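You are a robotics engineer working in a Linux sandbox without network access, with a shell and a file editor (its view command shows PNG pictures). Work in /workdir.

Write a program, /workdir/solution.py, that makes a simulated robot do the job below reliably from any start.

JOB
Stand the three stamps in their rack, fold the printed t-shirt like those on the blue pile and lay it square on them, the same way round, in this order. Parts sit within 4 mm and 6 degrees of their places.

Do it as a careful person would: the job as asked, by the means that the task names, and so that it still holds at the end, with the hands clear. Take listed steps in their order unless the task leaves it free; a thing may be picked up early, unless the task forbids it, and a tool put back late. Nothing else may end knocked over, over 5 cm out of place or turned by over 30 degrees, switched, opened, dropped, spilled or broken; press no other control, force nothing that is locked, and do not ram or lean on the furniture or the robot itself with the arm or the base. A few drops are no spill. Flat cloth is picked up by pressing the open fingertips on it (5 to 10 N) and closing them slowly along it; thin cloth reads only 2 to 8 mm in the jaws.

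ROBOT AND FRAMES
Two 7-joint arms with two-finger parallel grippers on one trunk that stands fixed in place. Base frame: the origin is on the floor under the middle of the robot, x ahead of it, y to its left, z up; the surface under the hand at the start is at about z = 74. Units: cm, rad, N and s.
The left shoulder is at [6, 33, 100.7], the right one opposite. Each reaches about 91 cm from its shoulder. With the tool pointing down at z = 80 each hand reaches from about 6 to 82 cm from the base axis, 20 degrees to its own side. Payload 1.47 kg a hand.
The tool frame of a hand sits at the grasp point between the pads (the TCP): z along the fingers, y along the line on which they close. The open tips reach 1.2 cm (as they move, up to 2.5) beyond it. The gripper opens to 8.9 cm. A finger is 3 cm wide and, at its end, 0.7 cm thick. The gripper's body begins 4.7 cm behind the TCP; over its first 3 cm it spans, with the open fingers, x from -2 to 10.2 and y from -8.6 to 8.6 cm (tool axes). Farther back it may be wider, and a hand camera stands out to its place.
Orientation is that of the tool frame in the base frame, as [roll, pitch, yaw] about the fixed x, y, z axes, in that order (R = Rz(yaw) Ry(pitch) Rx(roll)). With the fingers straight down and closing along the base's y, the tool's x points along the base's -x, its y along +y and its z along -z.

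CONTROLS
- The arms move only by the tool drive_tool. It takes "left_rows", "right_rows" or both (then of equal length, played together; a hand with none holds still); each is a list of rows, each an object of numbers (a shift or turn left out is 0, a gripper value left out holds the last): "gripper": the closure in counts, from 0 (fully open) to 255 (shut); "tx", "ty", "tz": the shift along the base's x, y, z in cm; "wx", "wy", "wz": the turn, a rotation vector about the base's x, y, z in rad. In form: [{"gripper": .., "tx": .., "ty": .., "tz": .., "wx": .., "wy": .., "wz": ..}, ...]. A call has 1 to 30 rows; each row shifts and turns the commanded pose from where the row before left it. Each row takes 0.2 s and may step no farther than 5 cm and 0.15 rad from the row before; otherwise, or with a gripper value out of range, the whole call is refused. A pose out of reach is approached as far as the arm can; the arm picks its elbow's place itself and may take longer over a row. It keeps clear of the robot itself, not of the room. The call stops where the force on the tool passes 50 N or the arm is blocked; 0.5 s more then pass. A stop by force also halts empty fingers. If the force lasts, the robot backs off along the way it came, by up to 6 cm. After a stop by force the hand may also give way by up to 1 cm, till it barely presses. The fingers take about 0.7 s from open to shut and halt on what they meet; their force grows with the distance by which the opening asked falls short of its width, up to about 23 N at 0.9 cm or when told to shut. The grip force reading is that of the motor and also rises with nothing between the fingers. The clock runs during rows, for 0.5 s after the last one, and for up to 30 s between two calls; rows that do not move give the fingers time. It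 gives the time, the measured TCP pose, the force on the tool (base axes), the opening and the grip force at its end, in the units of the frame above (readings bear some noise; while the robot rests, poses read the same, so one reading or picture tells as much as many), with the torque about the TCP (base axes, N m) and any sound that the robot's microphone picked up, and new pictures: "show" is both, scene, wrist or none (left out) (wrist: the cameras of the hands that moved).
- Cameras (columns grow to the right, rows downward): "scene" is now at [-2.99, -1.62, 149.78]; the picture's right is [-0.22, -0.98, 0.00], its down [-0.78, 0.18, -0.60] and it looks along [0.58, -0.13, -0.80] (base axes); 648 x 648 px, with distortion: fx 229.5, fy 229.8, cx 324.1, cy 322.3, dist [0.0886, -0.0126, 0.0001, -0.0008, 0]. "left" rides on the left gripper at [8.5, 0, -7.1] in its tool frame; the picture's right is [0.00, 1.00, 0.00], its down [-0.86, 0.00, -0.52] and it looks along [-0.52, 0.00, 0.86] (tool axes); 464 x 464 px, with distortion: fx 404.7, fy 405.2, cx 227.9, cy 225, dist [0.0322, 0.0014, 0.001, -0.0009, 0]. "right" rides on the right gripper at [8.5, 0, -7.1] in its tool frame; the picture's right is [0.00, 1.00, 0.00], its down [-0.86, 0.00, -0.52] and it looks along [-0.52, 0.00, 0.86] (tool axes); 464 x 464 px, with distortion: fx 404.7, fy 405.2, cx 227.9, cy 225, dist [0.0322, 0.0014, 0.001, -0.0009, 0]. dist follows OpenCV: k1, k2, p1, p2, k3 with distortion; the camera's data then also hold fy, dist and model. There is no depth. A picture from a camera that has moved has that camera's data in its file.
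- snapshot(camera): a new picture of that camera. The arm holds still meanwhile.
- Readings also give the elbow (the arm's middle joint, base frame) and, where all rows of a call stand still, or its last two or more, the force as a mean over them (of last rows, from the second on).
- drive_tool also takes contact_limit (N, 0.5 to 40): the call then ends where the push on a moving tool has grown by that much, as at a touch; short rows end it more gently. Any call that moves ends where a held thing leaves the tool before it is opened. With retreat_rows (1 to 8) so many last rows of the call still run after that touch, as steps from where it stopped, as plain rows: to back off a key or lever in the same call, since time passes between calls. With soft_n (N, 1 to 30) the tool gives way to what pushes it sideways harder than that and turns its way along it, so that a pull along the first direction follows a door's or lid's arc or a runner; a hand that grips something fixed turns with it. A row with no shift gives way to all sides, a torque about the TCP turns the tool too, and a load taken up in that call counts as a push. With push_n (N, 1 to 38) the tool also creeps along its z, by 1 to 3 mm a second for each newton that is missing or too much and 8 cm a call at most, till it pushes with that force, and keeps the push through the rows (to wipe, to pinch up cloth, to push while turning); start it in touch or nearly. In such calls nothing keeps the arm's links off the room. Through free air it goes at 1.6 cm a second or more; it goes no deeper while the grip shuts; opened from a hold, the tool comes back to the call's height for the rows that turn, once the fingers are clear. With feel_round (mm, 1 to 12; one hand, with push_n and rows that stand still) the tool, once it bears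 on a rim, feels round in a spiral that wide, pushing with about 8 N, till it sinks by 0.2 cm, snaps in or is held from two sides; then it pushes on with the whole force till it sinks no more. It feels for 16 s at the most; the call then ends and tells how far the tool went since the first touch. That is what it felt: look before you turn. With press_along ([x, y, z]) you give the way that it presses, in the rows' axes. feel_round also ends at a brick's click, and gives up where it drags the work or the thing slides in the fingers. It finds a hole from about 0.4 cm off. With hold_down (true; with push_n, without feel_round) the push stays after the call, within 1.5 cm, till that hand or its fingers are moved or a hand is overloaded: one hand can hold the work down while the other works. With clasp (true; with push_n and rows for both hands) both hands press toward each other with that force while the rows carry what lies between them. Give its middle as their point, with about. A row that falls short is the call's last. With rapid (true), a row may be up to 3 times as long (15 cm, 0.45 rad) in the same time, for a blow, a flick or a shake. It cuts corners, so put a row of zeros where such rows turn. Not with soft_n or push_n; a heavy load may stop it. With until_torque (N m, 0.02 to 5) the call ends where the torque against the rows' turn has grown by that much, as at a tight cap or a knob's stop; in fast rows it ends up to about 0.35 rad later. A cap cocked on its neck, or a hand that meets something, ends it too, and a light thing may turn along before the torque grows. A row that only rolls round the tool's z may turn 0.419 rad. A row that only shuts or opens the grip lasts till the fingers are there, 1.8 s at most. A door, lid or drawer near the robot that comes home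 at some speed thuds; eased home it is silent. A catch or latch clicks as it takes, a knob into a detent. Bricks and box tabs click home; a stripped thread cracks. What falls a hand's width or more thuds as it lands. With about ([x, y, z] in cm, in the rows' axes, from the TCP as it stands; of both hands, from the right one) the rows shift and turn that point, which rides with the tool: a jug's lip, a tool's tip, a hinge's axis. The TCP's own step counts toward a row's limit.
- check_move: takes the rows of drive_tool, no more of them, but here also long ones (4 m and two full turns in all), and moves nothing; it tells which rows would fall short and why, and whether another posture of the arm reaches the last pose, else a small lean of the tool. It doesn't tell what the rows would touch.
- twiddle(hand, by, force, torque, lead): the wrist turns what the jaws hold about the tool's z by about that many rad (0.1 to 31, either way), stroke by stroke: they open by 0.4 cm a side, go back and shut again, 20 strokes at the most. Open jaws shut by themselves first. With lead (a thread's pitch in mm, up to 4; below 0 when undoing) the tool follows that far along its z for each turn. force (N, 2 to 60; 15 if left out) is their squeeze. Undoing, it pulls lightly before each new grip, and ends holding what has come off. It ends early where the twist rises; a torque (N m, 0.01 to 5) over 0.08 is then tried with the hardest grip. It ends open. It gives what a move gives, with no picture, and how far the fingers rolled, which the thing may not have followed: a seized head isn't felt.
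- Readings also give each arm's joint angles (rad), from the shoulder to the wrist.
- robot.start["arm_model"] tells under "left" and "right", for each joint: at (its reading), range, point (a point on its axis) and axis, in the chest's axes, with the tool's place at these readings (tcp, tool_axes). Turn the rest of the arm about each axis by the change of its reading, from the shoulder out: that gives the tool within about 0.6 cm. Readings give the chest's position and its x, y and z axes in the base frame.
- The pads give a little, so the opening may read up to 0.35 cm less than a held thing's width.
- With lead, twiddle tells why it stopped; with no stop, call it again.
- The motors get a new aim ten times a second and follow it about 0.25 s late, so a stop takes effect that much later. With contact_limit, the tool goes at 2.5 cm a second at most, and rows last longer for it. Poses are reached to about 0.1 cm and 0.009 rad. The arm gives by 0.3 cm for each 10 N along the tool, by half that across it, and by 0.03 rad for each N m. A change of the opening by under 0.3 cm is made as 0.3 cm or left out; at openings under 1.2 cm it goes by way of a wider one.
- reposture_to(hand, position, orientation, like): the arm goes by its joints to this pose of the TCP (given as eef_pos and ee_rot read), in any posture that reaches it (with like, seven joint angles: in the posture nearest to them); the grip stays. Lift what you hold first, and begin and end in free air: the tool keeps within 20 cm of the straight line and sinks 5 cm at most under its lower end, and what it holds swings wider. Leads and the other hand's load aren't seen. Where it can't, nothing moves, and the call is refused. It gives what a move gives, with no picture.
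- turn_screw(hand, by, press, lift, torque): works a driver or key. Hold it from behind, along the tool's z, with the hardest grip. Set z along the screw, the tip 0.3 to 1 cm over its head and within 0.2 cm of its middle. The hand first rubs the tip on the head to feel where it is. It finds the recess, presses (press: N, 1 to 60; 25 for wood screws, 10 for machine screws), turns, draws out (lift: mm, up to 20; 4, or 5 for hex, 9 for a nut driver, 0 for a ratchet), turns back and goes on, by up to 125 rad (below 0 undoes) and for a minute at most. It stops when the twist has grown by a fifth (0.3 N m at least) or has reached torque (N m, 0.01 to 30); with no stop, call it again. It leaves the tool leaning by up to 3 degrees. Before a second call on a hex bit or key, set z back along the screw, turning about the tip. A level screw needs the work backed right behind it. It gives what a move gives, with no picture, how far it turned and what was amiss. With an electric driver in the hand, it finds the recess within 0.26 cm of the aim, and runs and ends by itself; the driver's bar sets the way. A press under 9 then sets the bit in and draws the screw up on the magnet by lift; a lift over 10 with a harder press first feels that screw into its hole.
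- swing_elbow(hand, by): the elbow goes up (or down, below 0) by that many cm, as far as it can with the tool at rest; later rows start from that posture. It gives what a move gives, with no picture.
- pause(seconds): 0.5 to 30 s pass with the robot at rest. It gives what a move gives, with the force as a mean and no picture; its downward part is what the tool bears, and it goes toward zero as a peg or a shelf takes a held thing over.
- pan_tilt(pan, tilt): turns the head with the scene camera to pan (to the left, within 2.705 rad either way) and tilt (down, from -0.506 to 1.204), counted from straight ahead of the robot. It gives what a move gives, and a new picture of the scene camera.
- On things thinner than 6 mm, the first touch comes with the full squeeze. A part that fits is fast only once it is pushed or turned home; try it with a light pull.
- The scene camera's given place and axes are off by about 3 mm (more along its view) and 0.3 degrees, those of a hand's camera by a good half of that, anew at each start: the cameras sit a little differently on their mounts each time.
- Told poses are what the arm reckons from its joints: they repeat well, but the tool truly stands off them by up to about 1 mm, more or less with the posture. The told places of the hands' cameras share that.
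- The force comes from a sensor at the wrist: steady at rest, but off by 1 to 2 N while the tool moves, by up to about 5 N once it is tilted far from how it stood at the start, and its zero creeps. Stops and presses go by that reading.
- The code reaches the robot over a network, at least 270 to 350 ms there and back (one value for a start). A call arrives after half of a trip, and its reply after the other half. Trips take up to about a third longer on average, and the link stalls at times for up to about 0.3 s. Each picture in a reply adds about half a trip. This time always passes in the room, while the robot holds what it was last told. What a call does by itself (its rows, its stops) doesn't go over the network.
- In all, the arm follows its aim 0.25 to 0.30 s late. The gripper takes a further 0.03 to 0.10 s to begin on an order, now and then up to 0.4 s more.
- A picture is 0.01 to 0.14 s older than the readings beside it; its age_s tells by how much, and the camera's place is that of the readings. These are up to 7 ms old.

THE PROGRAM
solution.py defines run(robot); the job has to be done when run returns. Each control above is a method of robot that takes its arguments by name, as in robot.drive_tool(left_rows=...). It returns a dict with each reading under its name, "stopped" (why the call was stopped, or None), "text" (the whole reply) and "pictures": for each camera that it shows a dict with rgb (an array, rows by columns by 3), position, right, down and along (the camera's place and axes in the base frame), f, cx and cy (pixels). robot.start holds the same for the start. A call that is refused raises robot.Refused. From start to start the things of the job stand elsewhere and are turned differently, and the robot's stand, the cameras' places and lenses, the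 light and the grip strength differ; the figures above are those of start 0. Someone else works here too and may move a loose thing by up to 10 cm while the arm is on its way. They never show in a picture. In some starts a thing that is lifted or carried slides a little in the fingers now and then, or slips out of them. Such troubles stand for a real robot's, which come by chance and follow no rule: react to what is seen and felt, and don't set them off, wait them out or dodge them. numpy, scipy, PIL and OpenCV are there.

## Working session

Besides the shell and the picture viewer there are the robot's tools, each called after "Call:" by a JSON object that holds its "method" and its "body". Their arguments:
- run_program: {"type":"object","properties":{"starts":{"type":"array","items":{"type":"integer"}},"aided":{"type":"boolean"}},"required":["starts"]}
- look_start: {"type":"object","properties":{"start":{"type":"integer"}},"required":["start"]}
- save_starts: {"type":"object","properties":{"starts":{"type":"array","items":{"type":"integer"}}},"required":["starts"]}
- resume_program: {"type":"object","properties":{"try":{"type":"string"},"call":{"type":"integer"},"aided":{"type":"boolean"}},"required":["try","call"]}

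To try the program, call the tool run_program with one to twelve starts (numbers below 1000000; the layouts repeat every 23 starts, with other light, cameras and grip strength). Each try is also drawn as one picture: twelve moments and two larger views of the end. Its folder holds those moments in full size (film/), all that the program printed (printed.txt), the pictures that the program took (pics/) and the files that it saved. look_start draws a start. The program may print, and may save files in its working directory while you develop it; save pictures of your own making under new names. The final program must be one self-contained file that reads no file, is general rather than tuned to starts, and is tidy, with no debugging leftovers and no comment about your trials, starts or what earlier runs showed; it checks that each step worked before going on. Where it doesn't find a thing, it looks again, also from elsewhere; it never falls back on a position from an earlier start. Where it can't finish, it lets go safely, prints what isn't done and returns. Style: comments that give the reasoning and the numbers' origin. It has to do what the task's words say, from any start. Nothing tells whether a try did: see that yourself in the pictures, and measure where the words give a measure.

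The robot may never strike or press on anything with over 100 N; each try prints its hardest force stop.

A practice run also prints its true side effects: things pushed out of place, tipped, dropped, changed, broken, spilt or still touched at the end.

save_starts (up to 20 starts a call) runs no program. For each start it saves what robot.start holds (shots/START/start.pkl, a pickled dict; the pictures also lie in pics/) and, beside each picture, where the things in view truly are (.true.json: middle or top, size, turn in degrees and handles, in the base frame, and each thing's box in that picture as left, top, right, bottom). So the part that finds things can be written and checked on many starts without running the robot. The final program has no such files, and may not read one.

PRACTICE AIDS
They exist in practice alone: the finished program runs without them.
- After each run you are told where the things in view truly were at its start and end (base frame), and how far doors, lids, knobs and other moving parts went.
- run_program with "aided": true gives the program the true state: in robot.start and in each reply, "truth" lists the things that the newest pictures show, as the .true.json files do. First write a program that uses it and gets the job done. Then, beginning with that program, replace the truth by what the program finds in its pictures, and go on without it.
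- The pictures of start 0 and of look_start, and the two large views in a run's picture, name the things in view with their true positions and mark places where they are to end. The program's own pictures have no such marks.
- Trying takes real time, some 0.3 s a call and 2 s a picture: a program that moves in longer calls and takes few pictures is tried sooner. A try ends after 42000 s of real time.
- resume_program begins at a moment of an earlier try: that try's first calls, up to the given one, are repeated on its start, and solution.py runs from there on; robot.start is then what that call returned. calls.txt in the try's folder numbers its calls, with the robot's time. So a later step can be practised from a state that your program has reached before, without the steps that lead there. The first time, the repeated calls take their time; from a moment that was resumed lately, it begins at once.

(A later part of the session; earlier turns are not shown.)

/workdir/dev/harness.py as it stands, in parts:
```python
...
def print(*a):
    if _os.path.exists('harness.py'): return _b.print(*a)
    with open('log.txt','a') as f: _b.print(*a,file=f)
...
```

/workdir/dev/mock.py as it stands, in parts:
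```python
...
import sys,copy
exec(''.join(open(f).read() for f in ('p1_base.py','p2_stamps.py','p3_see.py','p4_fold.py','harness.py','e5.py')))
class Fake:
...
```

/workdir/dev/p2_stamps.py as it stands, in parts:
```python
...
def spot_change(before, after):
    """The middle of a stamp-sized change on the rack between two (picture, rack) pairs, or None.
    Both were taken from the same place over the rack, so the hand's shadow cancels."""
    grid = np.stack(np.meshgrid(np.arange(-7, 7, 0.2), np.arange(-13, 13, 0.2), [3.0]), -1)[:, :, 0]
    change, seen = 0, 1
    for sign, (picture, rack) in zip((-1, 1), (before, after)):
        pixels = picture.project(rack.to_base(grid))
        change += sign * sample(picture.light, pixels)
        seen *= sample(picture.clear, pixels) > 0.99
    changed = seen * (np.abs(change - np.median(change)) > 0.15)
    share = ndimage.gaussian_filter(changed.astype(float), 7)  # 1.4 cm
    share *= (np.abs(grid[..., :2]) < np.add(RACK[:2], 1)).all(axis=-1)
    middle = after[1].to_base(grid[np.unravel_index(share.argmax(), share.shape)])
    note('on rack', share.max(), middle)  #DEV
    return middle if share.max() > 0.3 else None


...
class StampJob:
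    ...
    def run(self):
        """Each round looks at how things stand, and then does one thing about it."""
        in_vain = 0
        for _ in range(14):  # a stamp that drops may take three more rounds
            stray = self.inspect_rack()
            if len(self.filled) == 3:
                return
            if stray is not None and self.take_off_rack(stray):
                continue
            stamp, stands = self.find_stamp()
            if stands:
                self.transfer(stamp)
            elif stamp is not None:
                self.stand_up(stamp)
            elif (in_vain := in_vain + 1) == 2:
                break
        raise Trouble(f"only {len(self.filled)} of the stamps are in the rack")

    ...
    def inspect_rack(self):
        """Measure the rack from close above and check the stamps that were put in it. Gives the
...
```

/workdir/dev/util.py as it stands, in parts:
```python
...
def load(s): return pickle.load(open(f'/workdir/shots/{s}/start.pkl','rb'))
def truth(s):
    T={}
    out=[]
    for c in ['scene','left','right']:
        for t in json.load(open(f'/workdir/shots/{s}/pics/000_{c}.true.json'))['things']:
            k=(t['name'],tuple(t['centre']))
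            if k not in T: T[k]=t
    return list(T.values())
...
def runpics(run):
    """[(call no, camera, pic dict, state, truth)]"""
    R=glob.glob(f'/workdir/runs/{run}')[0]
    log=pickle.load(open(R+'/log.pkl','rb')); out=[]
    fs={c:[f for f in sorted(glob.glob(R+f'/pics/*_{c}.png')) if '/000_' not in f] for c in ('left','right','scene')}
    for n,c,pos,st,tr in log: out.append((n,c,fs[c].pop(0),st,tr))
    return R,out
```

```bash
cd /workdir/dev; python - <<'E'
s=open('p2_stamps.py').read()
s=s.replace("return middle if share.max() > 0.3 else None","return middle if share.max() > 0.62 else None  # a stamp changes 0.7 or more")
s=s.replace("""        for _ in range(14):  # a stamp that drops may take three more rounds
            stray = self.inspect_rack()
            if len(self.filled) == 3:
                return
""","""        for rounds_left in range(14, -1, -1):  # a stamp that drops may take three more rounds
            stray = self.inspect_rack()
            if len(self.filled) == 3:
                return
            if rounds_left == 0 or in_vain == 2:
                break
""").replace("""            elif (in_vain := in_vain + 1) == 2:
                break
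""","""            else:
                in_vain += 1
""")
open('p2_stamps.py','w').write(s)
E
cat sh2.py sh3.py util.py mock.py; python sh3.py 012 14,16,1,0 230 8; ls ../runs/012_start14 ../runs/012_start14/film; grep -n "T \[" ../runs/012_start14/log.txt | tail -3 | cut -c1-600
```

```text
# usage: sh2.py run-number starts(comma) cams from-index to-index(after SHIRT mark) size ncols
import sys,os,re
from util import *
rn=sys.argv[1]; starts=sys.argv[2].split(','); cams=sys.argv[3]; sel=sys.argv[4]; S=int(sys.argv[5]); nc=int(sys.argv[6])
if starts==['all']: starts=[os.path.basename(r).split('start')[1] for r in sorted(glob.glob(f'/workdir/runs/{rn}_start*'))]
ims=[]
for s in starts:
    R,L=runpics(f'{rn}_start{s}')
    txt=open(R+'/log.txt').read()
    n0=int(re.findall(r'@(\d+)',txt.split('SHIRT')[1])[0]) if 'SHIRT' in txt else 0
    L=[l for l in L if l[0]>=n0 and l[1][0] in cams]
    idx=list(range(len(L)))
    idx=eval(f'idx[{sel}]') if ':' in sel else [i for i in map(int,sel.split(','))]
    for i in idx:
        try: n,c,f,st,tr=L[i]
        except IndexError: ims.append(np.zeros((S,S,3),np.uint8)); continue
        p=loadpic(f); im=p['rgb']
        if c=='scene':
            t=np.array(st['right_eef_pos']); l=np.array(st['left_eef_pos'])
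            if l[2]<100 and abs(l[2]-t[2])<1: t=(t+l)/2
            u,v=project(p,np.array([[t[0],t[1],(t[2]+74)/2]]))[0].astype(int); h=75
            im=im[max(0,v-h):v+h,max(0,u-h):u+h]
        im=cv2.resize(im,(S,S),interpolation=cv2.INTER_AREA if im.shape[0]>S else cv2.INTER_CUBIC)
        im=(255*(im/255.)**0.75).astype(np.uint8)
        cv2.putText(im,f'{s}:{i}{c[0]}@{n}',(3,16),0,.5,(255,0,0),2); ims.append(im)
save('/workdir/dev/a.png',grid(ims,min(nc,len(ims)))); print(len(ims))
# usage: sh3.py run starts size ncols which  -- the pictures that `measure` used (+ the last two side views), one row per start
import sys,os,re
from util import *
rn=sys.argv[1]; starts=sys.argv[2].split(','); S=int(sys.argv[3]); nc=int(sys.argv[4])
if starts==['all']: starts=[os.path.basename(r).split('start')[1] for r in sorted(glob.glob(f'/workdir/runs/{rn}_start*'))]
ims=[]
for s in starts:
    R,L=runpics(f'{rn}_start{s}')
    txt=open(R+'/log.txt').read()
    ns=[int(n) for n in re.findall(r'@(\d+) [^\n]*\n   # shirt',txt)]
    sel=[l for l in L if l[0] in ns and l[1]=='right']+L[-2:]
    row=[]
    for n,c,f,st,tr in sel[-nc:]:
        im=cv2.resize(loadpic(f)['rgb'],(S,S),interpolation=cv2.INTER_AREA)
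        im=(255*(im/255.)**0.75).astype(np.uint8)
        cv2.putText(im,f'{s}@{n}',(3,16),0,.5,(255,0,0),2); row.append(im)
    ims+=[np.zeros((S,S,3),np.uint8)]*(nc-len(row))+row
save('/workdir/dev/a.png',grid(ims,nc))
import numpy as np, cv2, pickle, json, glob
def load(s): return pickle.load(open(f'/workdir/shots/{s}/start.pkl','rb'))
def truth(s):
    T={}
    out=[]
    for c in ['scene','left','right']:
        for t in json.load(open(f'/workdir/shots/{s}/pics/000_{c}.true.json'))['things']:
            k=(t['name'],tuple(t['centre']))
            if k not in T: T[k]=t
    return list(T.values())
def loadpic(path):
    p=json.load(open(path.replace('.png','.json')))
    p={k:(np.array(v) if isinstance(v,list) else v) for k,v in p.items()}
    p['rgb']=cv2.imread(path)[:,:,::-1].copy()
    return p
def project(p,P):
    P=np.asarray(P,float)-p['position']
    z=P@p['along']; x=P@p['right']/z; y=P@p['down']/z
    k1,k2,p1,p2,k3=p['dist']; r2=x*x+y*y
    g=1+k1*r2+k2*r2*r2+k3*r2**3
    xd=x*g+2*p1*x*y+p2*(r2+2*x*x); yd=y*g+p1*(r2+2*y*y)+2*p2*x*y
    uv=np.stack([p['f']*xd+p['cx'],p['fy']*yd+p['cy']],-1)
    uv[(z<=0)|(r2>4)]=-1000
    return uv
def ortho(p,x0,x1,y0,y1,z,s):
    xs=x1-(np.arange(int((x1-x0)*s))+.5)/s; ys=y1-(np.arange(int((y1-y0)*s))+.5)/s
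    X,Y=np.meshgrid(xs,ys,indexing='ij')
    uv=project(p,np.stack([X,Y,np.full_like(X,z)],-1)).astype(np.float32)
    return cv2.remap(p['rgb'],uv[...,0],uv[...,1],cv2.INTER_CUBIC)
def save(n,im): cv2.imwrite(n,np.ascontiguousarray(im[:,:,::-1]) if im.ndim==3 else im)
def grid(ims,n):
    ims=list(ims)
    while len(ims)%n: ims.append(np.zeros_like(ims[0]))
    return np.vstack([np.hstack(ims[i:i+n]) for i in range(0,len(ims),n)])
def runpics(run):
    """[(call no, camera, pic dict, state, truth)]"""
    R=glob.glob(f'/workdir/runs/{run}')[0]
    log=pickle.load(open(R+'/log.pkl','rb')); out=[]
    fs={c:[f for f in sorted(glob.glob(R+f'/pics/*_{c}.png')) if '/000_' not in f] for c in ('left','right','scene')}
    for n,c,pos,st,tr in log: out.append((n,c,fs[c].pop(0),st,tr))
    return R,out
# kinematic mock: replays saved pictures to catch plain coding errors in the shirt part
from util import *
import sys,copy
exec(''.join(open(f).read() for f in ('p1_base.py','p2_stamps.py','p3_see.py','p4_fold.py','harness.py','e5.py')))
class Fake:
    class Refused(Exception): pass
    truth=None
    def __init__(s,n): s.start=load(n); s.st={k:v for k,v in s.start.items() if k!='pictures'}; s.worst=0
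    def rep(s): return dict(s.st,pictures={},text='',stopped=None)
    def chk(s,h):
        w=Waypoint(np.array(s.st[h+'_eef_pos']),Rotation.from_euler('xyz',s.st[h+'_ee_rot']).as_matrix())
        if (stretch(h,w)>63.4 or abs(wrist_roll(h,w))>163) and np.linalg.norm(w.pos-s.worst)>9: s.worst=w.pos; print('   !!',h,w.pos.round(1),round(stretch(h,w),1),round(wrist_roll(h,w)))
    def drive_tool(s,**k):
        for h in HANDS:
            for r in k.get(h+'_rows',[]):
                s.st[h+'_eef_pos']=np.add(s.st[h+'_eef_pos'],[r['tx'],r['ty'],r['tz']])
                s.st[h+'_ee_rot']=(Rotation.from_rotvec([r['wx'],r['wy'],r['wz']])*Rotation.from_euler('xyz',s.st[h+'_ee_rot'])).as_euler('xyz')
                if 'gripper' in r: s.st[h+'_gripper_width']=max(.35,8.9*(1-r['gripper']/255))
                s.chk(h)
        return s.rep()
    def check_move(s,**k): return {'text':''}
    def reposture_to(s,hand,position,orientation,like): s.st[hand+'_eef_pos']=position; s.st[hand+'_ee_rot']=orientation; s.chk(hand); return s.rep()
    def snapshot(s,camera): return {'pictures':{camera:s.start['pictures'][camera]}}
P=Picture(loadpic(sorted(glob.glob('../runs/006_start16/pics/*right.png'))[-1]),Picture(load(16)['pictures']['right']).table_colour())
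FLAT=find_shirts(P,(55,-15,74.4),40,6)[0].point_collar(-90)
def shape(stage):
    s=copy.copy(FLAT); p=s.points
    if stage>=1: p=p[p[:,1]>-9.2]
    if stage>=2: p=p[p[:,1]<9.4]
    if stage>=3: p=p[p[:,0]>-6.3]
    s.points=p; s.rim=p[np.array([len(x) for x in cKDTree(p).query_ball_point(p,0.18)])<5]; return s
SH=[shape(k) for k in range(4)]
for n in map(int,sys.argv[1:]):
    print('start',n); f=Fake(n); set_variant(f.start); arms=Arms(f); T=truth(n); sc=arms.picture('scene'); f.start=load(n); tb=find_table(sc)
    t=[t for t in T if t['name']=='stamp rack'][0]; c=[t for t in T if t['name'].startswith('printed')][0]['centre']
    j=ShirtJob(arms,tb,Place(*t['centre'][:2],74,t['yaw']))
    j.pile=[s for s in find_shirts(sc,(60,-40,77.5),70,2) if s.middle[1]<c[1]-25][0].point_collar(0).centre
    stage=[0]
    def measure(place,*a,**k):
        caller=sys._getframe(1).f_code.co_name
        if caller.startswith('fold'):
            stage[0]+=1
            if stage[0]==1: place=Place(*place.to_base((0,-4.5,0)),place.yaw)
        s=copy.copy(SH[stage[0]]); s.place=place; return s
    j.measure=measure; j.shirt=measure(Place(c[0]+4.6,c[1],74.4,0)); j.find_both=lambda:None
    try: j.run()
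    except Trouble as e: print('TROUBLE',e)
../runs/012_start14:
calls.txt
film
film.png
log.pkl
log.txt
pics
printed.txt
solution.py

../runs/012_start14/film:
00_0s.png
01_13s.png
02_49s.png
03_72s.png
04_107s.png
05_133s.png
06_191s.png
07_233s.png
08_308s.png
09_332s.png
10_384s.png
11_398s.png
221:   T [59.0, -67.9, 79.1] 82.4 [[66.6, -60.7, 78.6], [65.8, -74.3, 78.9], [63.2, -69.2, 78.7], [66.4, -63.3, 78.3]] [71.2, -69.2, 78.5] 0.32 {}
223:   T [59.0, -67.8, 79.0] 81.9 [[66.6, -60.7, 78.6], [65.8, -74.3, 79.1], [63.2, -69.2, 78.6], [66.5, -63.3, 78.2]] [71.3, -69.2, 78.4] 0.33 {}
229:   T [59.0, -67.8, 79.0] 81.9 [[66.6, -60.7, 78.6], [65.8, -74.3, 79.1], [63.2, -69.2, 78.6], [66.5, -63.3, 78.2]] [71.3, -69.2, 78.4] 0.33 {}
```

View /workdir/dev/a.png

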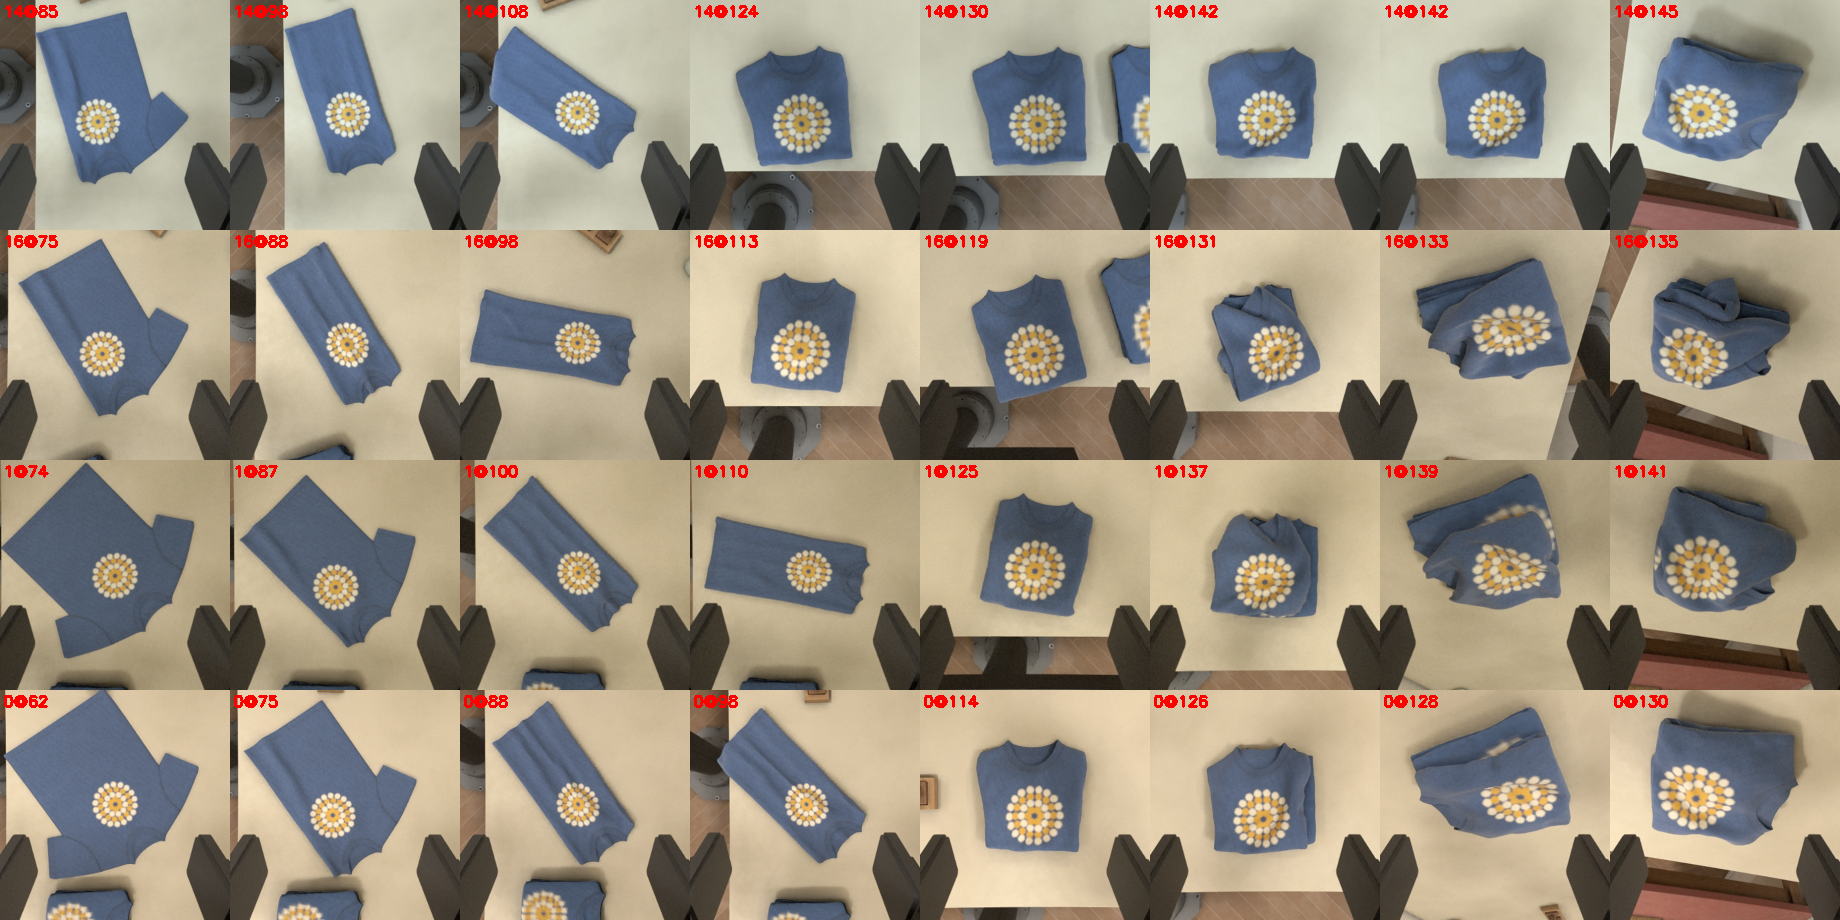

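```bash
cd /workdir/dev; cat > pile.py <<'E'
# pile and shirt truth from the PACKET mark on
from util import *
import sys,re
for s in sys.argv[2].split(','):
    R,L=runpics(f'{sys.argv[1]}_start{s}'); txt=open(R+'/log.txt').read()
    n0=int(re.findall(r'@(\d+)',txt.split('PACKET')[-1])[0])
    for n,c,f,st,tr in L:
        if n>=n0 and c=='scene':
            print(s,n,np.round(st['right_eef_pos'],1).tolist(),np.round(st['right_wrist_force'],1).tolist(),[(t['centre'][:2],t.get('yaw',t.get('top_z'))) for t in tr if 'shirt' in t['name'] and t['centre'][1]<-25])
E
python pile.py 012 14,0,1; python sh2.py 012 14,0,1 sr=  -17:-5 160 12 >/dev/null; python sh2.py 012 14,0,1 sr -17:-5 300 6
```

```text
14 135 [58.2, -57.4, 86.0] [-0.3, 0.3, -1.3] [([57.0, -52.2], 86.0), ([59.5, -67.7], -85.0), ([60.9, -68.1], -87.0)]
14 136 [59.5, -69.3, 83.4] [-0.2, 0.7, -0.7] [([58.3, -61.3], 83.5), ([59.5, -67.7], -85.0), ([60.9, -68.1], -87.0)]
14 137 [60.0, -76.5, 82.4] [-0.4, 0.9, -0.4] [([59.0, -67.9], 82.4), ([59.7, -69.4], -82.0), ([60.9, -68.3], -87.0)]
14 138 [60.1, -77.4, 87.4] [-0.2, 0.2, -1.1] [([59.0, -67.8], 81.9), ([59.7, -69.4], -82.0), ([60.9, -68.3], -87.0)]
0 119 [54.7, -48.7, 85.1] [0.4, 0.2, -0.6] [([53.8, -44.0], 84.7), ([54.7, -59.0], -92.0), ([55.7, -60.0], -94.0)]
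0 120 [54.6, -59.3, 83.5] [0.3, 0.2, -0.3] [([53.6, -53.0], 83.2), ([54.7, -59.1], -91.0), ([55.7, -60.0], -94.0)]
0 121 [54.4, -65.1, 82.4] [0.8, 1.6, 3.1] [([53.4, -58.2], 82.2), ([54.8, -62.0], -87.0), ([55.7, -60.5], -94.0)]
0 122 [54.3, -66.0, 87.3] [0.7, -0.9, -0.3] [([53.4, -58.0], 82.1), ([54.8, -62.0], -87.0), ([55.7, -60.5], -94.0)]
1 130 [52.2, -42.9, 83.5] [0.5, 0.0, -0.5] [([51.2, -35.1], 83.7), ([52.0, -52.9], -94.0), ([53.0, -54.1], -96.0)]
1 131 [51.6, -54.6, 82.2] [0.6, 0.5, -0.1] [([51.3, -45.0], 82.6), ([52.0, -52.9], -94.0), ([53.0, -54.1], -96.0)]
1 132 [51.1, -62.4, 81.6] [0.5, 1.1, 0.6] [([50.9, -52.2], 82.3), ([51.9, -56.3], -90.0), ([52.9, -55.8], -95.0)]
1 133 [50.6, -67.4, 86.7] [0.2, -0.4, 0.0] [([50.9, -52.0], 82.3), ([51.9, -56.3], -90.0), ([52.9, -55.8], -95.0)]
36
```

View /workdir/dev/a.png

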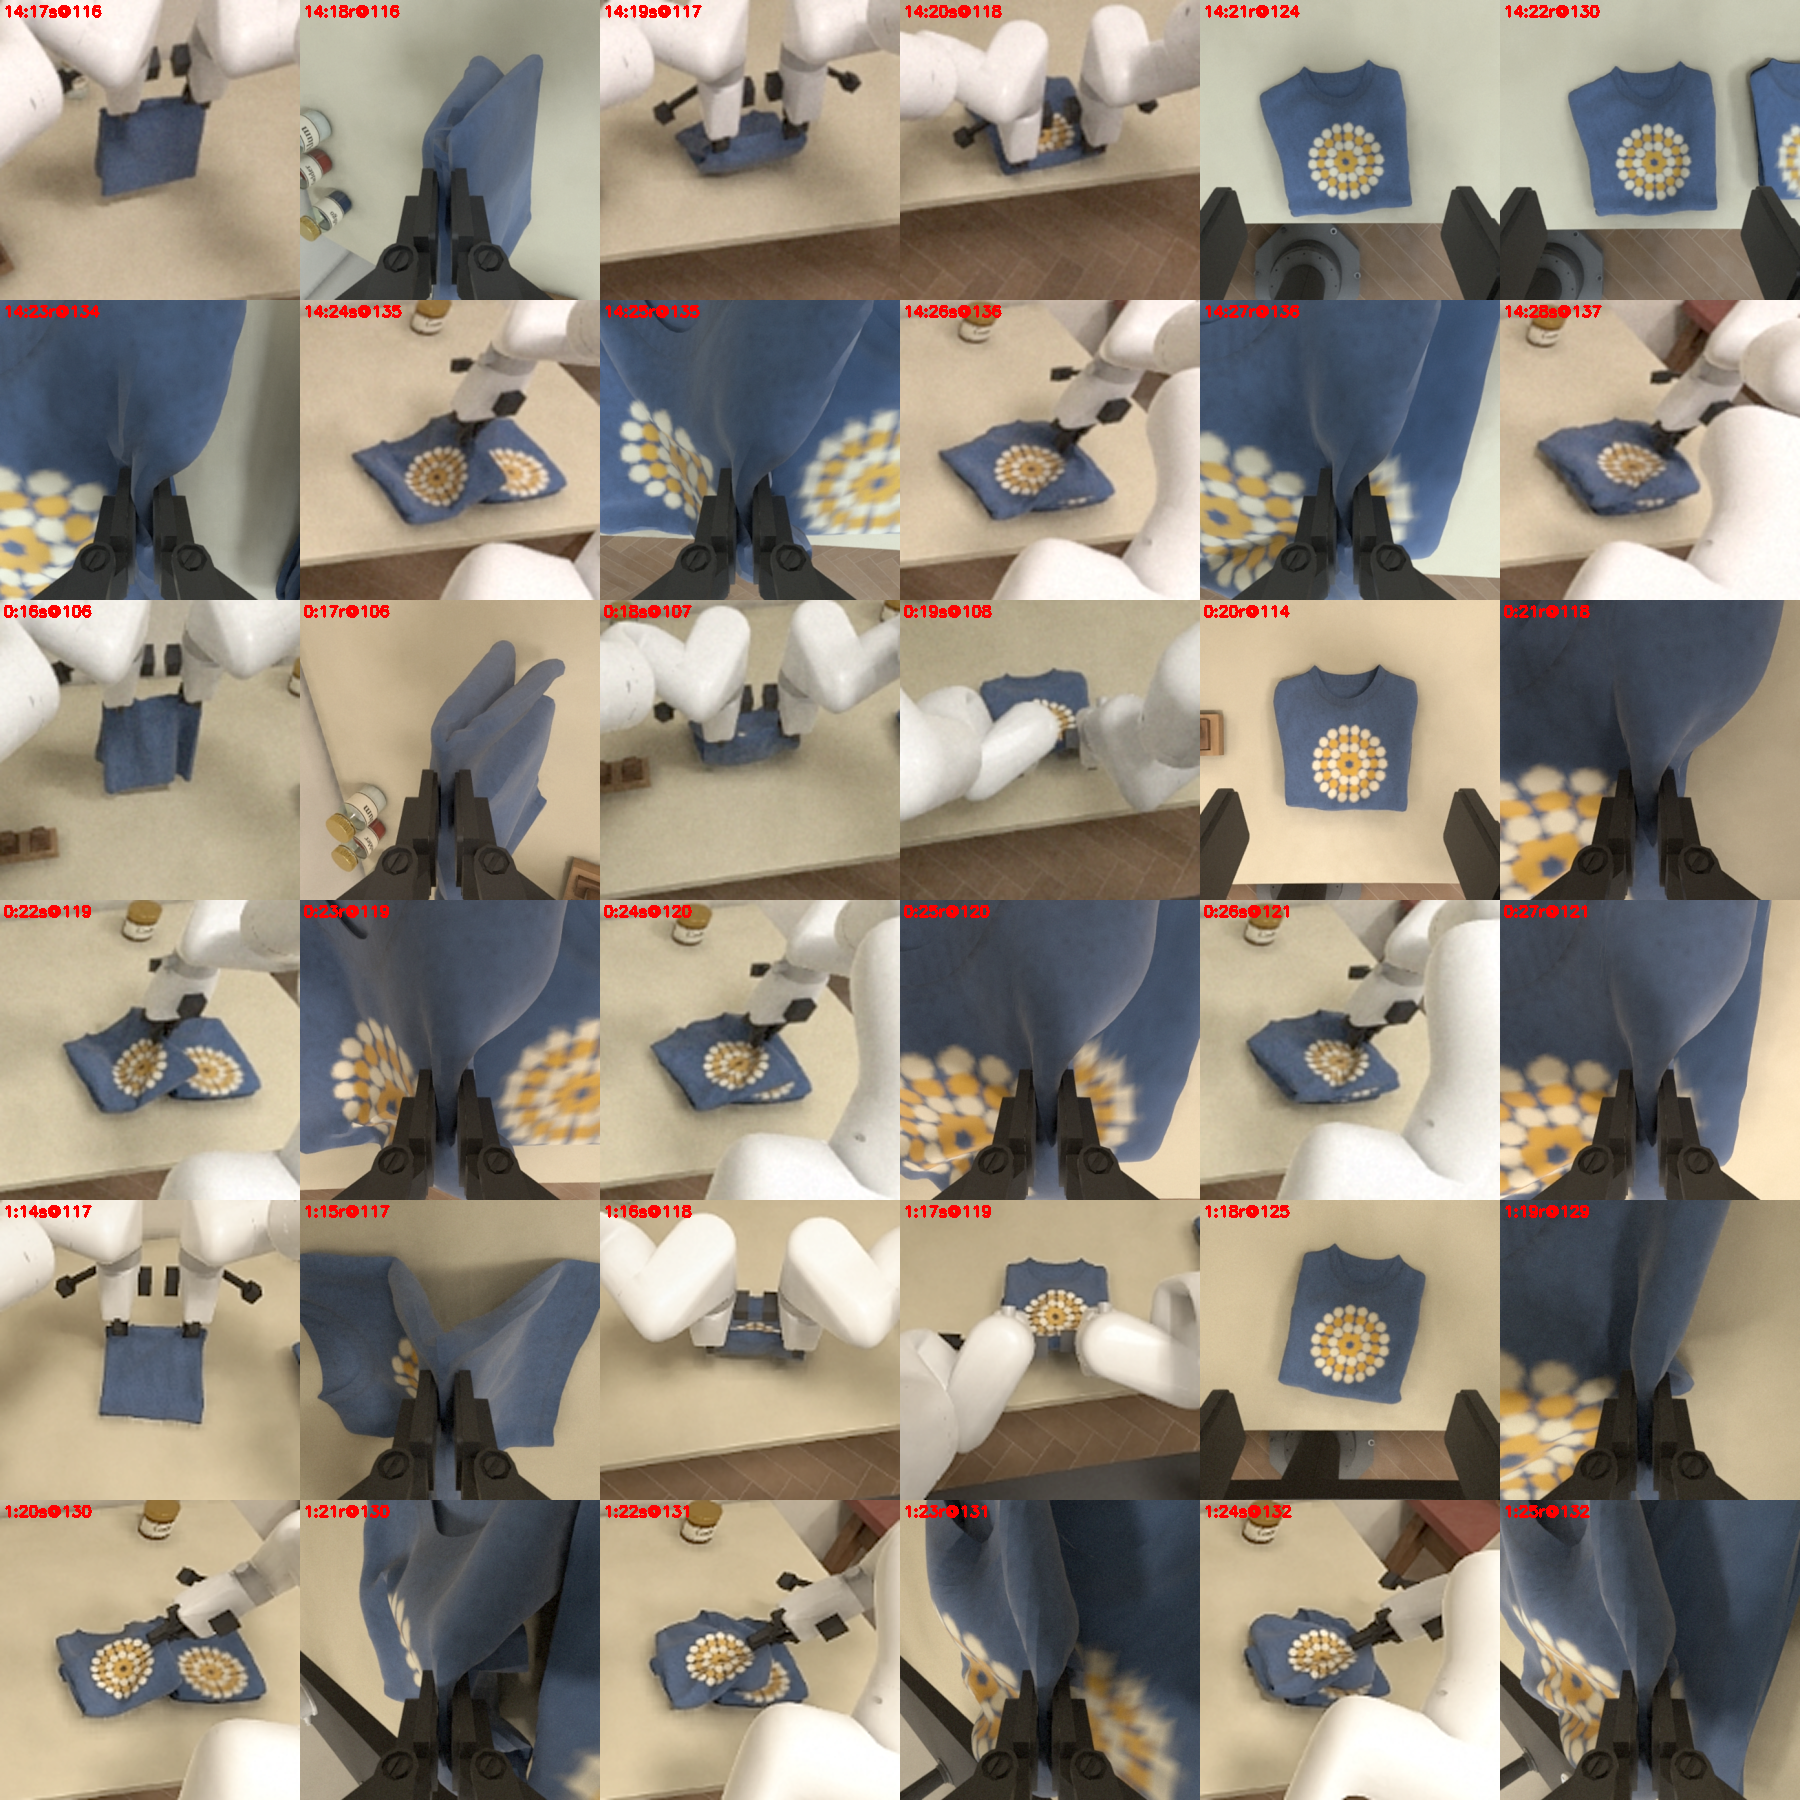

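```bash
cd /workdir/dev; python - <<'E'
from util import *
R,L=runpics('012_start14')
for t in L[-3][4]: print(t)
for t in truth(14):
    if 'printed' in t['name']: print(t)
for n in range(23):
    T=truth(n); p=[t for t in T if 'shirt' in t['name'] and not t['name'].startswith('printed')]; p=max(p,key=lambda t:t['centre'][2]); s=[t for t in T if t['name'].startswith('printed')][0]; r=[t for t in T if t['name']=='stamp rack'][0]
    print(n,'shirt',s['centre'][:2],'hem',s['own_corners'][0][0],'pile',p['centre'][:2],p['yaw']+90,'d',round(np.hypot(p['centre'][0]-6,p['centre'][1]-9+33)),'rack',r['centre'][:2])
E
tail -25 ../runs/012_start14/printed.txt | cut -c1-400
```

```text
{'name': 'stamp rack', 'centre': [62.3, 20.0, 75.0], 'size': [6.6, 19.2, 2.0], 'yaw': 112.0, 'tilt': 0, 'foot_top_z': [74.0, 76.0]}
{'name': 'carved stamp', 'centre': [62.4, 19.9, 77.3], 'size': [4.6, 4.0, 4.6], 'yaw': -68.0, 'tilt': 0, 'foot_top_z': [75.0, 79.6]}
{'name': 'carved stamp', 'centre': [68.1, 22.3, 77.3], 'size': [4.6, 4.0, 4.6], 'yaw': 112.0, 'tilt': 0, 'foot_top_z': [75.0, 79.6]}
{'name': 'carved stamp', 'centre': [56.6, 17.5, 77.3], 'size': [4.6, 4.0, 4.6], 'yaw': 113.0, 'tilt': 0, 'foot_top_z': [75.0, 79.6]}
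{'name': 'printed t-shirt', 'centre': [59.0, -67.8, 79.0], 'corners': [[69.1, -56.2, 76.7], [49.2, -58.7, 79.2], [48.7, -77.5, 79.1], [69.5, -79.0, 78.5]], 'top_z': 81.9, 'own_corners': [[66.6, -60.7, 78.6], [65.8, -74.3, 79.1], [63.2, -69.2, 78.6], [66.5, -63.3, 78.2]], 'lies_open': 0.33, 'neck': [71.3, -69.2, 78.4]}
{'name': 'folded blue t-shirt', 'centre': [59.7, -69.4, 77.1], 'size': [18.9, 22.9, 2.1], 'yaw': -82.0, 'tilt': 0, 'foot_top_z': [76.1, 78.2]}
{'name': 'folded blue t-shirt', 'centre': [60.9, -68.3, 75.0], 'size': [18.9, 22.9, 2.1], 'yaw': -87.0, 'tilt': 0, 'foot_top_z': [73.8, 76.2]}
{'name': 'printed t-shirt', 'centre': [70.1, -30.0, 74.2], 'corners': [[81.6, -4.8, 74.3], [47.0, -13.3, 74.2], [47.0, -46.6, 74.2], [81.6, -55.2, 74.3]], 'top_z': 74.8, 'own_corners': [[47.0, -13.3, 74.2], [47.0, -46.6, 74.2], [81.6, -55.2, 74.3], [81.6, -4.8, 74.3]], 'lies_open': 1.0, 'neck': [90.4, -30.0, 74.2], 'box': [292, 272, 410, 350]}Traceback (most recent call last):
  File "<stdin>", line 7, in <module>
ValueError: max() iterable argument is empty
```

```bash
cd /workdir/dev; python - <<'E'
import pickle,numpy as np
L=pickle.load(open('layouts.pkl','rb'))
for k,v in (L.items() if isinstance(L,dict) else enumerate(L)): print(k,v)
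E
tail -5 ../runs/012_start14/printed.txt | cut -c1-400
```

```text
0 (0, 37, -20.0, (57.5, 13.5, 180.0), (54.2, -58.4, -2.0))
1 (1, 32, -15.0, (43.0, 39.3, 146.0), (50.8, -53.1, -4.0))
2 (2, 42, -15.0, (73.5, 23.8, -161.0), (54.9, -47.5, -6.0))
3 (3, 42, -15.0, (66.5, 21.9, -172.0), (62.4, -52.8, -4.0))
4 (4, 42, -25.0, (65.5, 29.1, -174.0), (59.2, -65.9, 13.0))
5 (5, 42, -10.0, (73.0, 28.8, 97.0), (55.3, -42.8, -9.0))
6 (6, 42, -20.0, (71.0, 27.4, -111.0), (58.8, -57.8, -3.0))
7 (7, 37, -30.0, (54.9, 11.7, -85.0), (53.0, -66.6, -11.0))
8 (8, 32, -20.0, (45.6, 27.4, -86.0), (46.5, -54.9, -2.0))
9 (9, 42, -20.0, (62.5, 24.0, 95.0), (53.7, -57.1, 12.0))
10 (10, 37, -15.0, (59.4, 32.5, 93.0), (49.3, -52.8, 4.0))
11 (11, 47, -30.0, (74.0, 19.0, 53.0), (69.8, -68.1, -6.0))
12 (12, 47, -30.0, (60.7, 19.5, -86.0), (67.8, -69.1, -3.0))
13 (13, 37, -30.0, (67.7, 10.6, -88.0), (52.3, -70.6, 26.0))
14 (14, 47, -30.0, (62.9, 20.0, 112.0), (57.6, -67.3, 4.0))
15 (15, 32, -10.0, (61.3, 36.8, -164.0), (43.2, -49.2, 14.0))
16 (16, 37, -20.0, (68.9, 18.3, 54.0), (50.1, -60.8, 15.0))
17 (17, 42, -10.0, (64.4, 28.6, -5.0), (56.0, -46.5, 11.0))
18 (18, 37, -25.0, (69.3, 17.2, -102.0), (57.2, -64.5, -13.0))
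19 (19, 47, -25.0, (60.5, 28.7, 131.0), (66.4, -64.4, -12.0))
20 (20, 37, -10.0, (65.5, 32.0, 27.0), (62.7, -47.6, -14.0))
21 (21, 37, -20.0, (59.5, 24.6, -109.0), (51.8, -56.5, 4.0))
22 (22, 37, -20.0, (62.8, 26.8, -74.0), (60.7, -59.4, 0.0))
```

```bash
cd /workdir/runs; for s in 0 1 8 10 11 14 15 16 17 20 21 22; do echo -n "$s: "; sed -n '/SHIRT/,$p' 012_start$s/log.txt | grep -oE "w0\.[0-9]+|w1\.[0-4][0-9]*|w-[0-9.]+|STRIP|HALF|PACKET" | tr '\n' ' ' | sed 's/w0//g'; echo; done; grep -h -B1 DROPPED 013_start2/log.txt | head -3 | cut -c1-200; sed -n '/SHIRT/,/STRIP/p' 012_start16/log.txt | cut -c1-330 | sed -n 20,52p
```

```text
0: .59 .59 .53 .32 .53 .59 .53 .56 STRIP HALF .8 .84 .73 .8 .66 .77 .63 .73 .63 .73 PACKET w1.05 w1.01 w1.01 w1.01 
1: .41 .41 .41 .41 .77 .41 .36 .41 STRIP HALF .88 .88 .8 .8 .8 .77 .8 .53 PACKET .65 .56 .56 .56 
8: .76 .32 .4 .32 .4 .76 .4 .4 STRIP HALF .88 .8 .76 .8 .71 .8 .71 .8 PACKET .8 .76 .76 .76 .76 
10: .56 .52 .56 .52 .52 .6 .48 .4 STRIP HALF .76 .72 .76 .68 .76 .68 .76 .68 .72 .68 PACKET .32 .32 .32 .32 
11: .41 .75 .41 .31 .37 .44 .37 .44 STRIP HALF .65 .88 .65 .41 .54 .41 .51 .41 .51 .41 PACKET .85 .75 .75 .75 .75 
14: .67 .61 .4 .32 .48 .61 .48 .36 STRIP HALF .67 .61 .67 .61 .61 .57 .61 .57 .61 .57 PACKET .76 .71 .71 .71 
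15: .6 .56 .36 .32 .6 .41 .56 .41 STRIP HALF .88 .8 .8 .76 .8 .76 .8 .76 .76 .76 PACKET 
16: .43 .47 .43 .47 .56 .47 .53 .43 STRIP HALF .81 .81 .78 .68 .71 .68 .71 .65 PACKET w1.15 w1.15 w1.15 
17: .53 .53 .53 .48 .41 .53 .41 .48 STRIP HALF .77 .6 .72 .48 .72 .48 .67 .43 PACKET .89 .79 .79 .79 
20: .65 .8 .44 .36 .76 .72 .36 .4 STRIP HALF .76 .8 .72 .8 .72 .76 .72 .76 .72 .76 PACKET .55 .47 .47 .47 .47 
21: .4 .33 .4 .33 .4 .43 .36 .43 STRIP HALF .76 .73 .76 .69 .76 .69 .76 .69 PACKET w1.12 w1.09 w1.09 w1.09 w1.06 
22: .59 .7 .35 .31 .59 .59 .39 .35 STRIP HALF .82 .66 .82 .62 .82 .62 .82 .62 PACKET w1.25 w1.09 w1.09 w1.09 w1.09 
@15 [39|35] drive l:[53.85, 17.52, 86.21] F[0.1, -0.2, -0.1] w0.0 e[15, 31, 129] j[0.1, 0.1, 0.2, 2.3, -0.0, 0.5, -0.0] 
DROPPED
--
@57 [141|264] drive l:[62.23, 0.87, 76.46] F[-1.5, -0.2, 3.8] w6.01 e[30, 24, 116] j[0.3, 0.9, 0.3, 1.4, -0.3, 0.9, -0.4] r:[52.64, -30.1, 76.3] F[0.7, -0.6, 4.9] w6.04 e[21, -30, 126] j[0.3, 0.4, -0.2, 2.3, 0.2, 0.5, 1.0] 
@58 [143|288] drive l:[62.27, 0.97, 89.8] F[0.1, 0.0, 0.3] w6.01 e[27, 25, 120] j[0.3, 0.7, 0.4, 1.3, -0.2, 1.2, -0.4] r:[52.47, -30.05, 89.79] F[0.0, -0.1, 0.6] w6.01 e[13, -32, 130] j[0.3, 0.1, -0.3, 2.2, 0.0, 0.9, 1.1] 
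@59 [146|291] repos l:[35.96, 35.99, 116.0] F[0.0, 0.0, -0.2] w6.01 e[-4, 32, 129] j[-0.1, -0.5, -0.0, 2.0, -0.0, 1.7, -1.7] 
@60 [148|292] drive r:[52.48, -30.03, 89.75] F[-0.5, -0.3, 0.4] w8.87 e[13, -32, 130] j[0.3, 0.1, -0.3, 2.2, 0.0, 0.9, 1.1] 
@61 [151|294] repos r:[60.67, -23.76, 119.96] F[-0.4, -0.3, 0.2] w8.87 e[21, -37, 126] j[-0.4, 0.4, 0.6, 1.0, 0.3, 1.7, -1.4] 
@62 snapshot right 
   # shirt [61.38, -21.33, 74.4, -59.5] 1547.22 [[-27.55, -25.55], [16.5, 25.7]] 0.0 [[-16.62, 16.31], [-16.63, 16.3], [-16.56, 16.29], [-24.7, 25.58], [-16.52, 15.6]]
   T [59.0, -17.2, 74.2] 74.7 [[61.7, 10.8, 74.2], [33.0, -6.0, 74.2], [43.4, -40.0, 74.2], [86.3, -13.5, 74.2]] [69.4, -34.2, 74.2] 1.0 {}
   # lean left 0.0
   # lean right 0.0
@63 [156|298] repos r:[59.04, -36.19, 88.73] F[-0.3, -0.1, 0.4] w8.87 e[20, -32, 127] j[0.2, 0.3, -0.2, 1.9, 0.1, 1.0, 0.9] 
@64 [157|299] drive r:[59.08, -36.18, 88.76] F[0.0, 0.0, 0.5] w3.01 e[20, -32, 127] j[0.2, 0.3, -0.2, 1.9, 0.1, 1.0, 0.9] 
@65 [160|301] repos l:[40.64, 2.16, 88.76] F[-0.1, -0.3, -0.1] w6.01 e[12, 28, 130] j[0.6, 0.1, 0.1, 2.2, -0.0, 0.9, -0.3] 
@66 [161|302] drive l:[40.66, 2.15, 88.79] F[0.2, -0.3, -0.1] w3.01 e[12, 28, 130] j[0.6, 0.1, 0.1, 2.2, -0.0, 0.9, -0.3] 
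@67 [163|310] drive l:[40.64, -4.96, 77.01] F[-0.2, -0.4, 0.4] w3.01 e[19, 21, 125] j[0.7, 0.5, 0.2, 2.1, -0.1, 0.6, -0.1] r:[59.06, -36.15, 77.01] F[0.0, 0.1, 0.5] w3.01 e[25, -32, 124] j[0.1, 0.5, -0.2, 2.0, 0.2, 0.7, 0.9] 
@68 [172|579] drive l:[40.78, -5.07, 76.8] F[0.2, 0.2, 7.8] w0.43 e[19, 21, 125] j[0.7, 0.5, 0.2, 2.1, -0.1, 0.6, -0.1] r:[59.27, -36.14, 76.67] F[0.5, 1.0, 6.2] w0.47 e[25, -32, 124] j[0.1, 0.5, -0.2, 2.0, 0.2, 0.6, 0.9] right left 
@69 [178|741] drive l:[37.9, -6.22, 77.5] F[0.6, -0.4, 0.8] w0.43 e[18, 21, 125] j[0.7, 0.4, 0.2, 2.1, -0.1, 0.6, -0.1] r:[56.29, -37.67, 77.53] F[-0.2, 0.2, 0.1] w0.47 e[23, -32, 125] j[0.1, 0.4, -0.2, 2.1, 0.1, 0.6, 0.8] scene 
   T [57.9, -17.8, 74.5] 76.1 [[57.6, 9.1, 74.2], [40.4, -1.5, 74.1], [63.6, -28.0, 74.1], [82.9, -16.1, 74.2]] [65.5, -36.5, 74.2] 0.8 {}
@70 [180|780] drive l:[36.79, -7.16, 81.79] F[0.1, -0.3, -0.3] w2.17 e[16, 23, 127] j[0.7, 0.3, 0.2, 2.1, -0.1, 0.7, -0.1] r:[55.14, -38.48, 81.83] F[-0.1, 0.1, 0.4] w2.17 e[20, -32, 127] j[0.1, 0.3, -0.2, 2.1, 0.1, 0.7, 0.9] scene 
   T [57.9, -17.8, 74.4] 75.8 [[57.6, 9.1, 74.2], [40.4, -1.5, 74.1], [63.6, -28.0, 74.1], [82.9, -16.1, 74.2]] [65.6, -36.4, 74.2] 0.81 {}
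@71 [182|781] drive l:[36.78, -7.15, 89.97] F[-0.1, 0.0, -0.4] w2.17 e[13, 25, 129] j[0.7, 0.2, 0.2, 2.0, -0.1, 0.9, -0.1] r:[55.16, -38.46, 89.92] F[-0.2, 0.4, 0.6] w2.17 e[16, -33, 129] j[0.1, 0.2, -0.3, 2.1, 0.0, 0.9, 0.9] 
@72 [185|783] repos l:[35.94, 36.08, 116.04] F[0.1, 0.0, -0.1] w2.17 e[-4, 32, 129] j[-0.1, -0.5, -0.0, 2.0, -0.0, 1.7, -1.7] 
@73 [187|784] drive r:[55.18, -38.45, 89.92] F[-0.1, 0.3, 0.4] w8.87 e[16, -33, 129] j[0.1, 0.2, -0.3, 2.1, 0.0, 0.9, 0.9] 
@74 [190|786] repos r:[56.71, -24.59, 120.31] F[0.0, -0.5, 0.9] w8.87 e[14, -34, 129] j[-0.2, 0.1, 0.1, 1.4, 0.6, 1.6, -1.6] 
@75 snapshot right 
   # shirt [57.86, -23.44, 75.0, -59.25] 1160.14 [[-28.06, -9.55], [16.12, 25.2]] 1.0 [[-9.42, 15.97], [-9.32, 16.06], [-9.4, 16.12], [-9.48, 24.82], [-9.51, 15.56]]
   T [57.9, -17.8, 74.4] 75.8 [[57.6, 9.1, 74.2], [40.4, -1.5, 74.1], [63.6, -28.0, 74.1], [82.9, -16.1, 74.2]] [65.6, -36.4, 74.2] 0.81 {}
   # lean left 0.0
   # lean right 0.0
@76 [195|791] repos r:[72.14, -27.82, 88.77] F[-0.3, -0.1, 0.9] w8.87 e[30, -31, 118] j[0.1, 0.8, -0.1, 1.2, 0.0, 1.2, 1.1] 
@77 [197|792] drive r:[72.12, -27.83, 88.79] F[-0.1, -0.2, 0.7] w3.01 e[30, -31, 118] j[0.1, 0.8, -0.1, 1.2, 0.0, 1.2, 1.1] 
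@78 [200|794] repos l:[53.76, 9.98, 88.73] F[-0.3, -0.2, 0.0] w2.17 e[19, 28, 127] j[0.3, 0.3, 0.2, 1.9, -0.1, 0.9, -0.5] 
@79 [201|795] drive l:[53.76, 10.02, 88.75] F[0.0, -0.2, -0.2] w2.94 e[19, 28, 127] j[0.3, 0.3, 0.2, 1.9, -0.1, 0.9, -0.5] 
```

```bash
cd /workdir/runs; for s in 0 1 8 10 11 14 15 16 17 20 21 22; do echo -n "$s: "; sed -n '/SHIRT/,$p' 012_start$s/log.txt | grep -A1 -E "# shirt|STRIP|HALF|PACKET" | grep -E "^   T|STRIP|HALF|PACKET" | sed -E 's/   T \[[^]]*\] ([0-9.]+).*/\1/' | tr '\n' ' '; echo; done; sed -n '/STRIP/,$p' 012_start16/log.txt | grep -E "^   [#T]|HALF|PACKET" | cut -c1-230 | head -24; cd ../dev; python sh2.py 012 14,0 r -3: 460 3
```

```text
0: 74.8 74.8 75.3 75.8 76.6 STRIP 76.4 HALF 77.8 PACKET 82.1 
1: 74.8 74.8 74.8 75.9 76.8 STRIP 76.6 HALF 78.8 PACKET 82.3 
8: 74.8 74.8 74.8 76.3 77.1 STRIP 76.9 HALF 78.2 PACKET 83.4 
10: 74.8 74.8 74.7 75.8 76.5 STRIP 76.1 HALF 77.5 PACKET 82.5 
11: 74.8 74.8 74.7 74.7 75.8 76.6 STRIP 76.5 HALF 78.4 PACKET 82.1 
14: 74.8 74.8 74.7 74.6 76.4 76.5 STRIP 76.4 HALF 78.0 PACKET 77.9 81.9 
15: 74.8 74.8 74.7 75.8 76.6 STRIP 76.4 HALF 78.1 PACKET 
16: 74.8 74.8 74.7 75.8 77.1 STRIP 76.6 HALF 78.1 PACKET 78.2 83.0 
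17: 74.8 74.8 75.0 75.0 75.8 76.9 STRIP 76.8 76.7 HALF 77.4 PACKET 77.6 82.9 
20: 74.8 74.8 76.4 76.5 77.1 STRIP 77.0 HALF 77.7 PACKET 82.9 
21: 74.8 74.8 74.7 75.9 76.8 STRIP 76.7 HALF 78.0 PACKET 82.6 
22: 74.8 74.8 74.8 75.9 76.7 STRIP 76.4 HALF 77.7 PACKET 83.8 
   # move [5.0, 4.0, 50.0] 0.06 [0.0, 0.0, 0.0, 0.0, 0.0, 0.0, 0.0, 0.0] [[-17.0, 0.0, 0.0], [3.0, 0.0, 0.0]]
   # goal [65.72, -15.5, 75.0, -8.75] 15.64 0.0
   # shirt [65.61, -15.64, 75.0, -9.75] 789.31 [[-27.64, -9.91], [15.74, 9.87]] 1.0 [[-9.63, 9.61], [-9.44, 9.05], [-9.29, 9.05], [-9.4, 9.15], [-9.91, 9.32]]
   T [60.9, -14.8, 74.7] 76.6 [[39.1, -6.3, 74.2], [37.8, -15.0, 74.1], [72.8, -15.6, 74.1], [71.6, -18.4, 74.4]] [80.3, -18.4, 74.8] 0.55 {}
HALF
   T [66.8, -15.8, 76.9] 84.5 [[54.4, -9.2, 74.2], [53.0, -17.4, 74.1], [71.1, -15.3, 74.1], [70.0, -18.4, 74.5]] [79.1, -18.2, 74.2] 0.35 {}
   T [51.6, -13.2, 76.9] 84.1 [[46.2, -8.6, 74.2], [45.7, -16.4, 74.1], [56.5, -12.8, 74.1], [55.4, -15.9, 74.5]] [64.6, -15.4, 74.2] 0.27 {}
   T [46.1, -12.1, 75.5] 78.8 [[42.0, -8.2, 74.1], [41.7, -15.6, 74.1], [51.8, -11.9, 74.1], [50.7, -14.9, 74.5]] [59.4, -13.7, 74.2] 0.3 {}
   T [46.1, -12.1, 75.4] 78.2 [[42.1, -8.2, 74.1], [41.7, -15.6, 74.1], [51.8, -11.9, 74.1], [50.7, -14.9, 74.5]] [59.4, -13.7, 74.2] 0.31 {}
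   # shirt [44.57, -12.0, 76.0, -7.0] 430.28 [[-8.06, -9.96], [15.66, 9.9]] 1.0 [[-9.45, 9.53], [-9.65, 9.51], [-9.91, 9.81]]
   T [46.1, -12.1, 75.3] 78.1 [[42.1, -8.2, 74.1], [41.7, -15.6, 74.1], [51.8, -11.9, 74.1], [50.7, -14.9, 74.5]] [59.4, -13.7, 74.2] 0.31 {}
PACKET
   # shirt [39.54, -36.31, 76.0, 16.75] 431.86 [[-7.94, -9.82], [15.73, 9.98]] 1.0 [[-9.49, 9.65], [-9.68, 9.57], [-9.77, 9.95]]
   T [41.0, -35.8, 75.3] 78.2 [[35.8, -33.4, 74.1], [38.3, -40.9, 74.1], [46.0, -33.1, 74.1], [46.1, -36.5, 74.5]] [53.7, -31.9, 74.2] 0.31 {}
   T [43.6, -47.1, 80.7] 87.9 [[40.4, -47.6, 74.3], [41.5, -50.1, 81.1], [46.7, -44.8, 77.9], [47.4, -47.6, 82.7]] [52.2, -48.7, 76.0] 0.19 {}
   T [46.1, -55.6, 79.3] 83.8 [[42.3, -54.1, 74.2], [43.6, -58.9, 78.4], [49.0, -51.4, 78.1], [50.4, -56.9, 79.6]] [53.7, -50.2, 78.1] 0.22 {}
   T [47.9, -62.0, 79.8] 83.4 [[46.2, -52.4, 74.8], [45.3, -65.3, 78.5], [51.2, -57.8, 78.6], [52.6, -63.5, 78.8]] [56.2, -56.5, 78.7] 0.24 {}
   T [47.8, -62.0, 79.9] 83.0 [[46.2, -52.4, 74.8], [45.3, -65.3, 78.5], [51.2, -57.8, 78.3], [52.6, -63.4, 78.9]] [56.3, -56.5, 78.5] 0.25 {}
   # shirt [46.65, -63.85, 80.1, 21.5] 368.89 [[-7.12, -8.02], [14.67, 11.72]] 1.0 [[-7.96, 10.83], [-7.21, 11.42], [-7.46, 9.66]]
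   T [47.8, -62.0, 79.9] 83.0 [[46.2, -52.4, 74.8], [45.3, -65.3, 78.5], [51.2, -57.8, 78.3], [52.6, -63.4, 78.9]] [56.3, -56.5, 78.5] 0.25 {}
6
```

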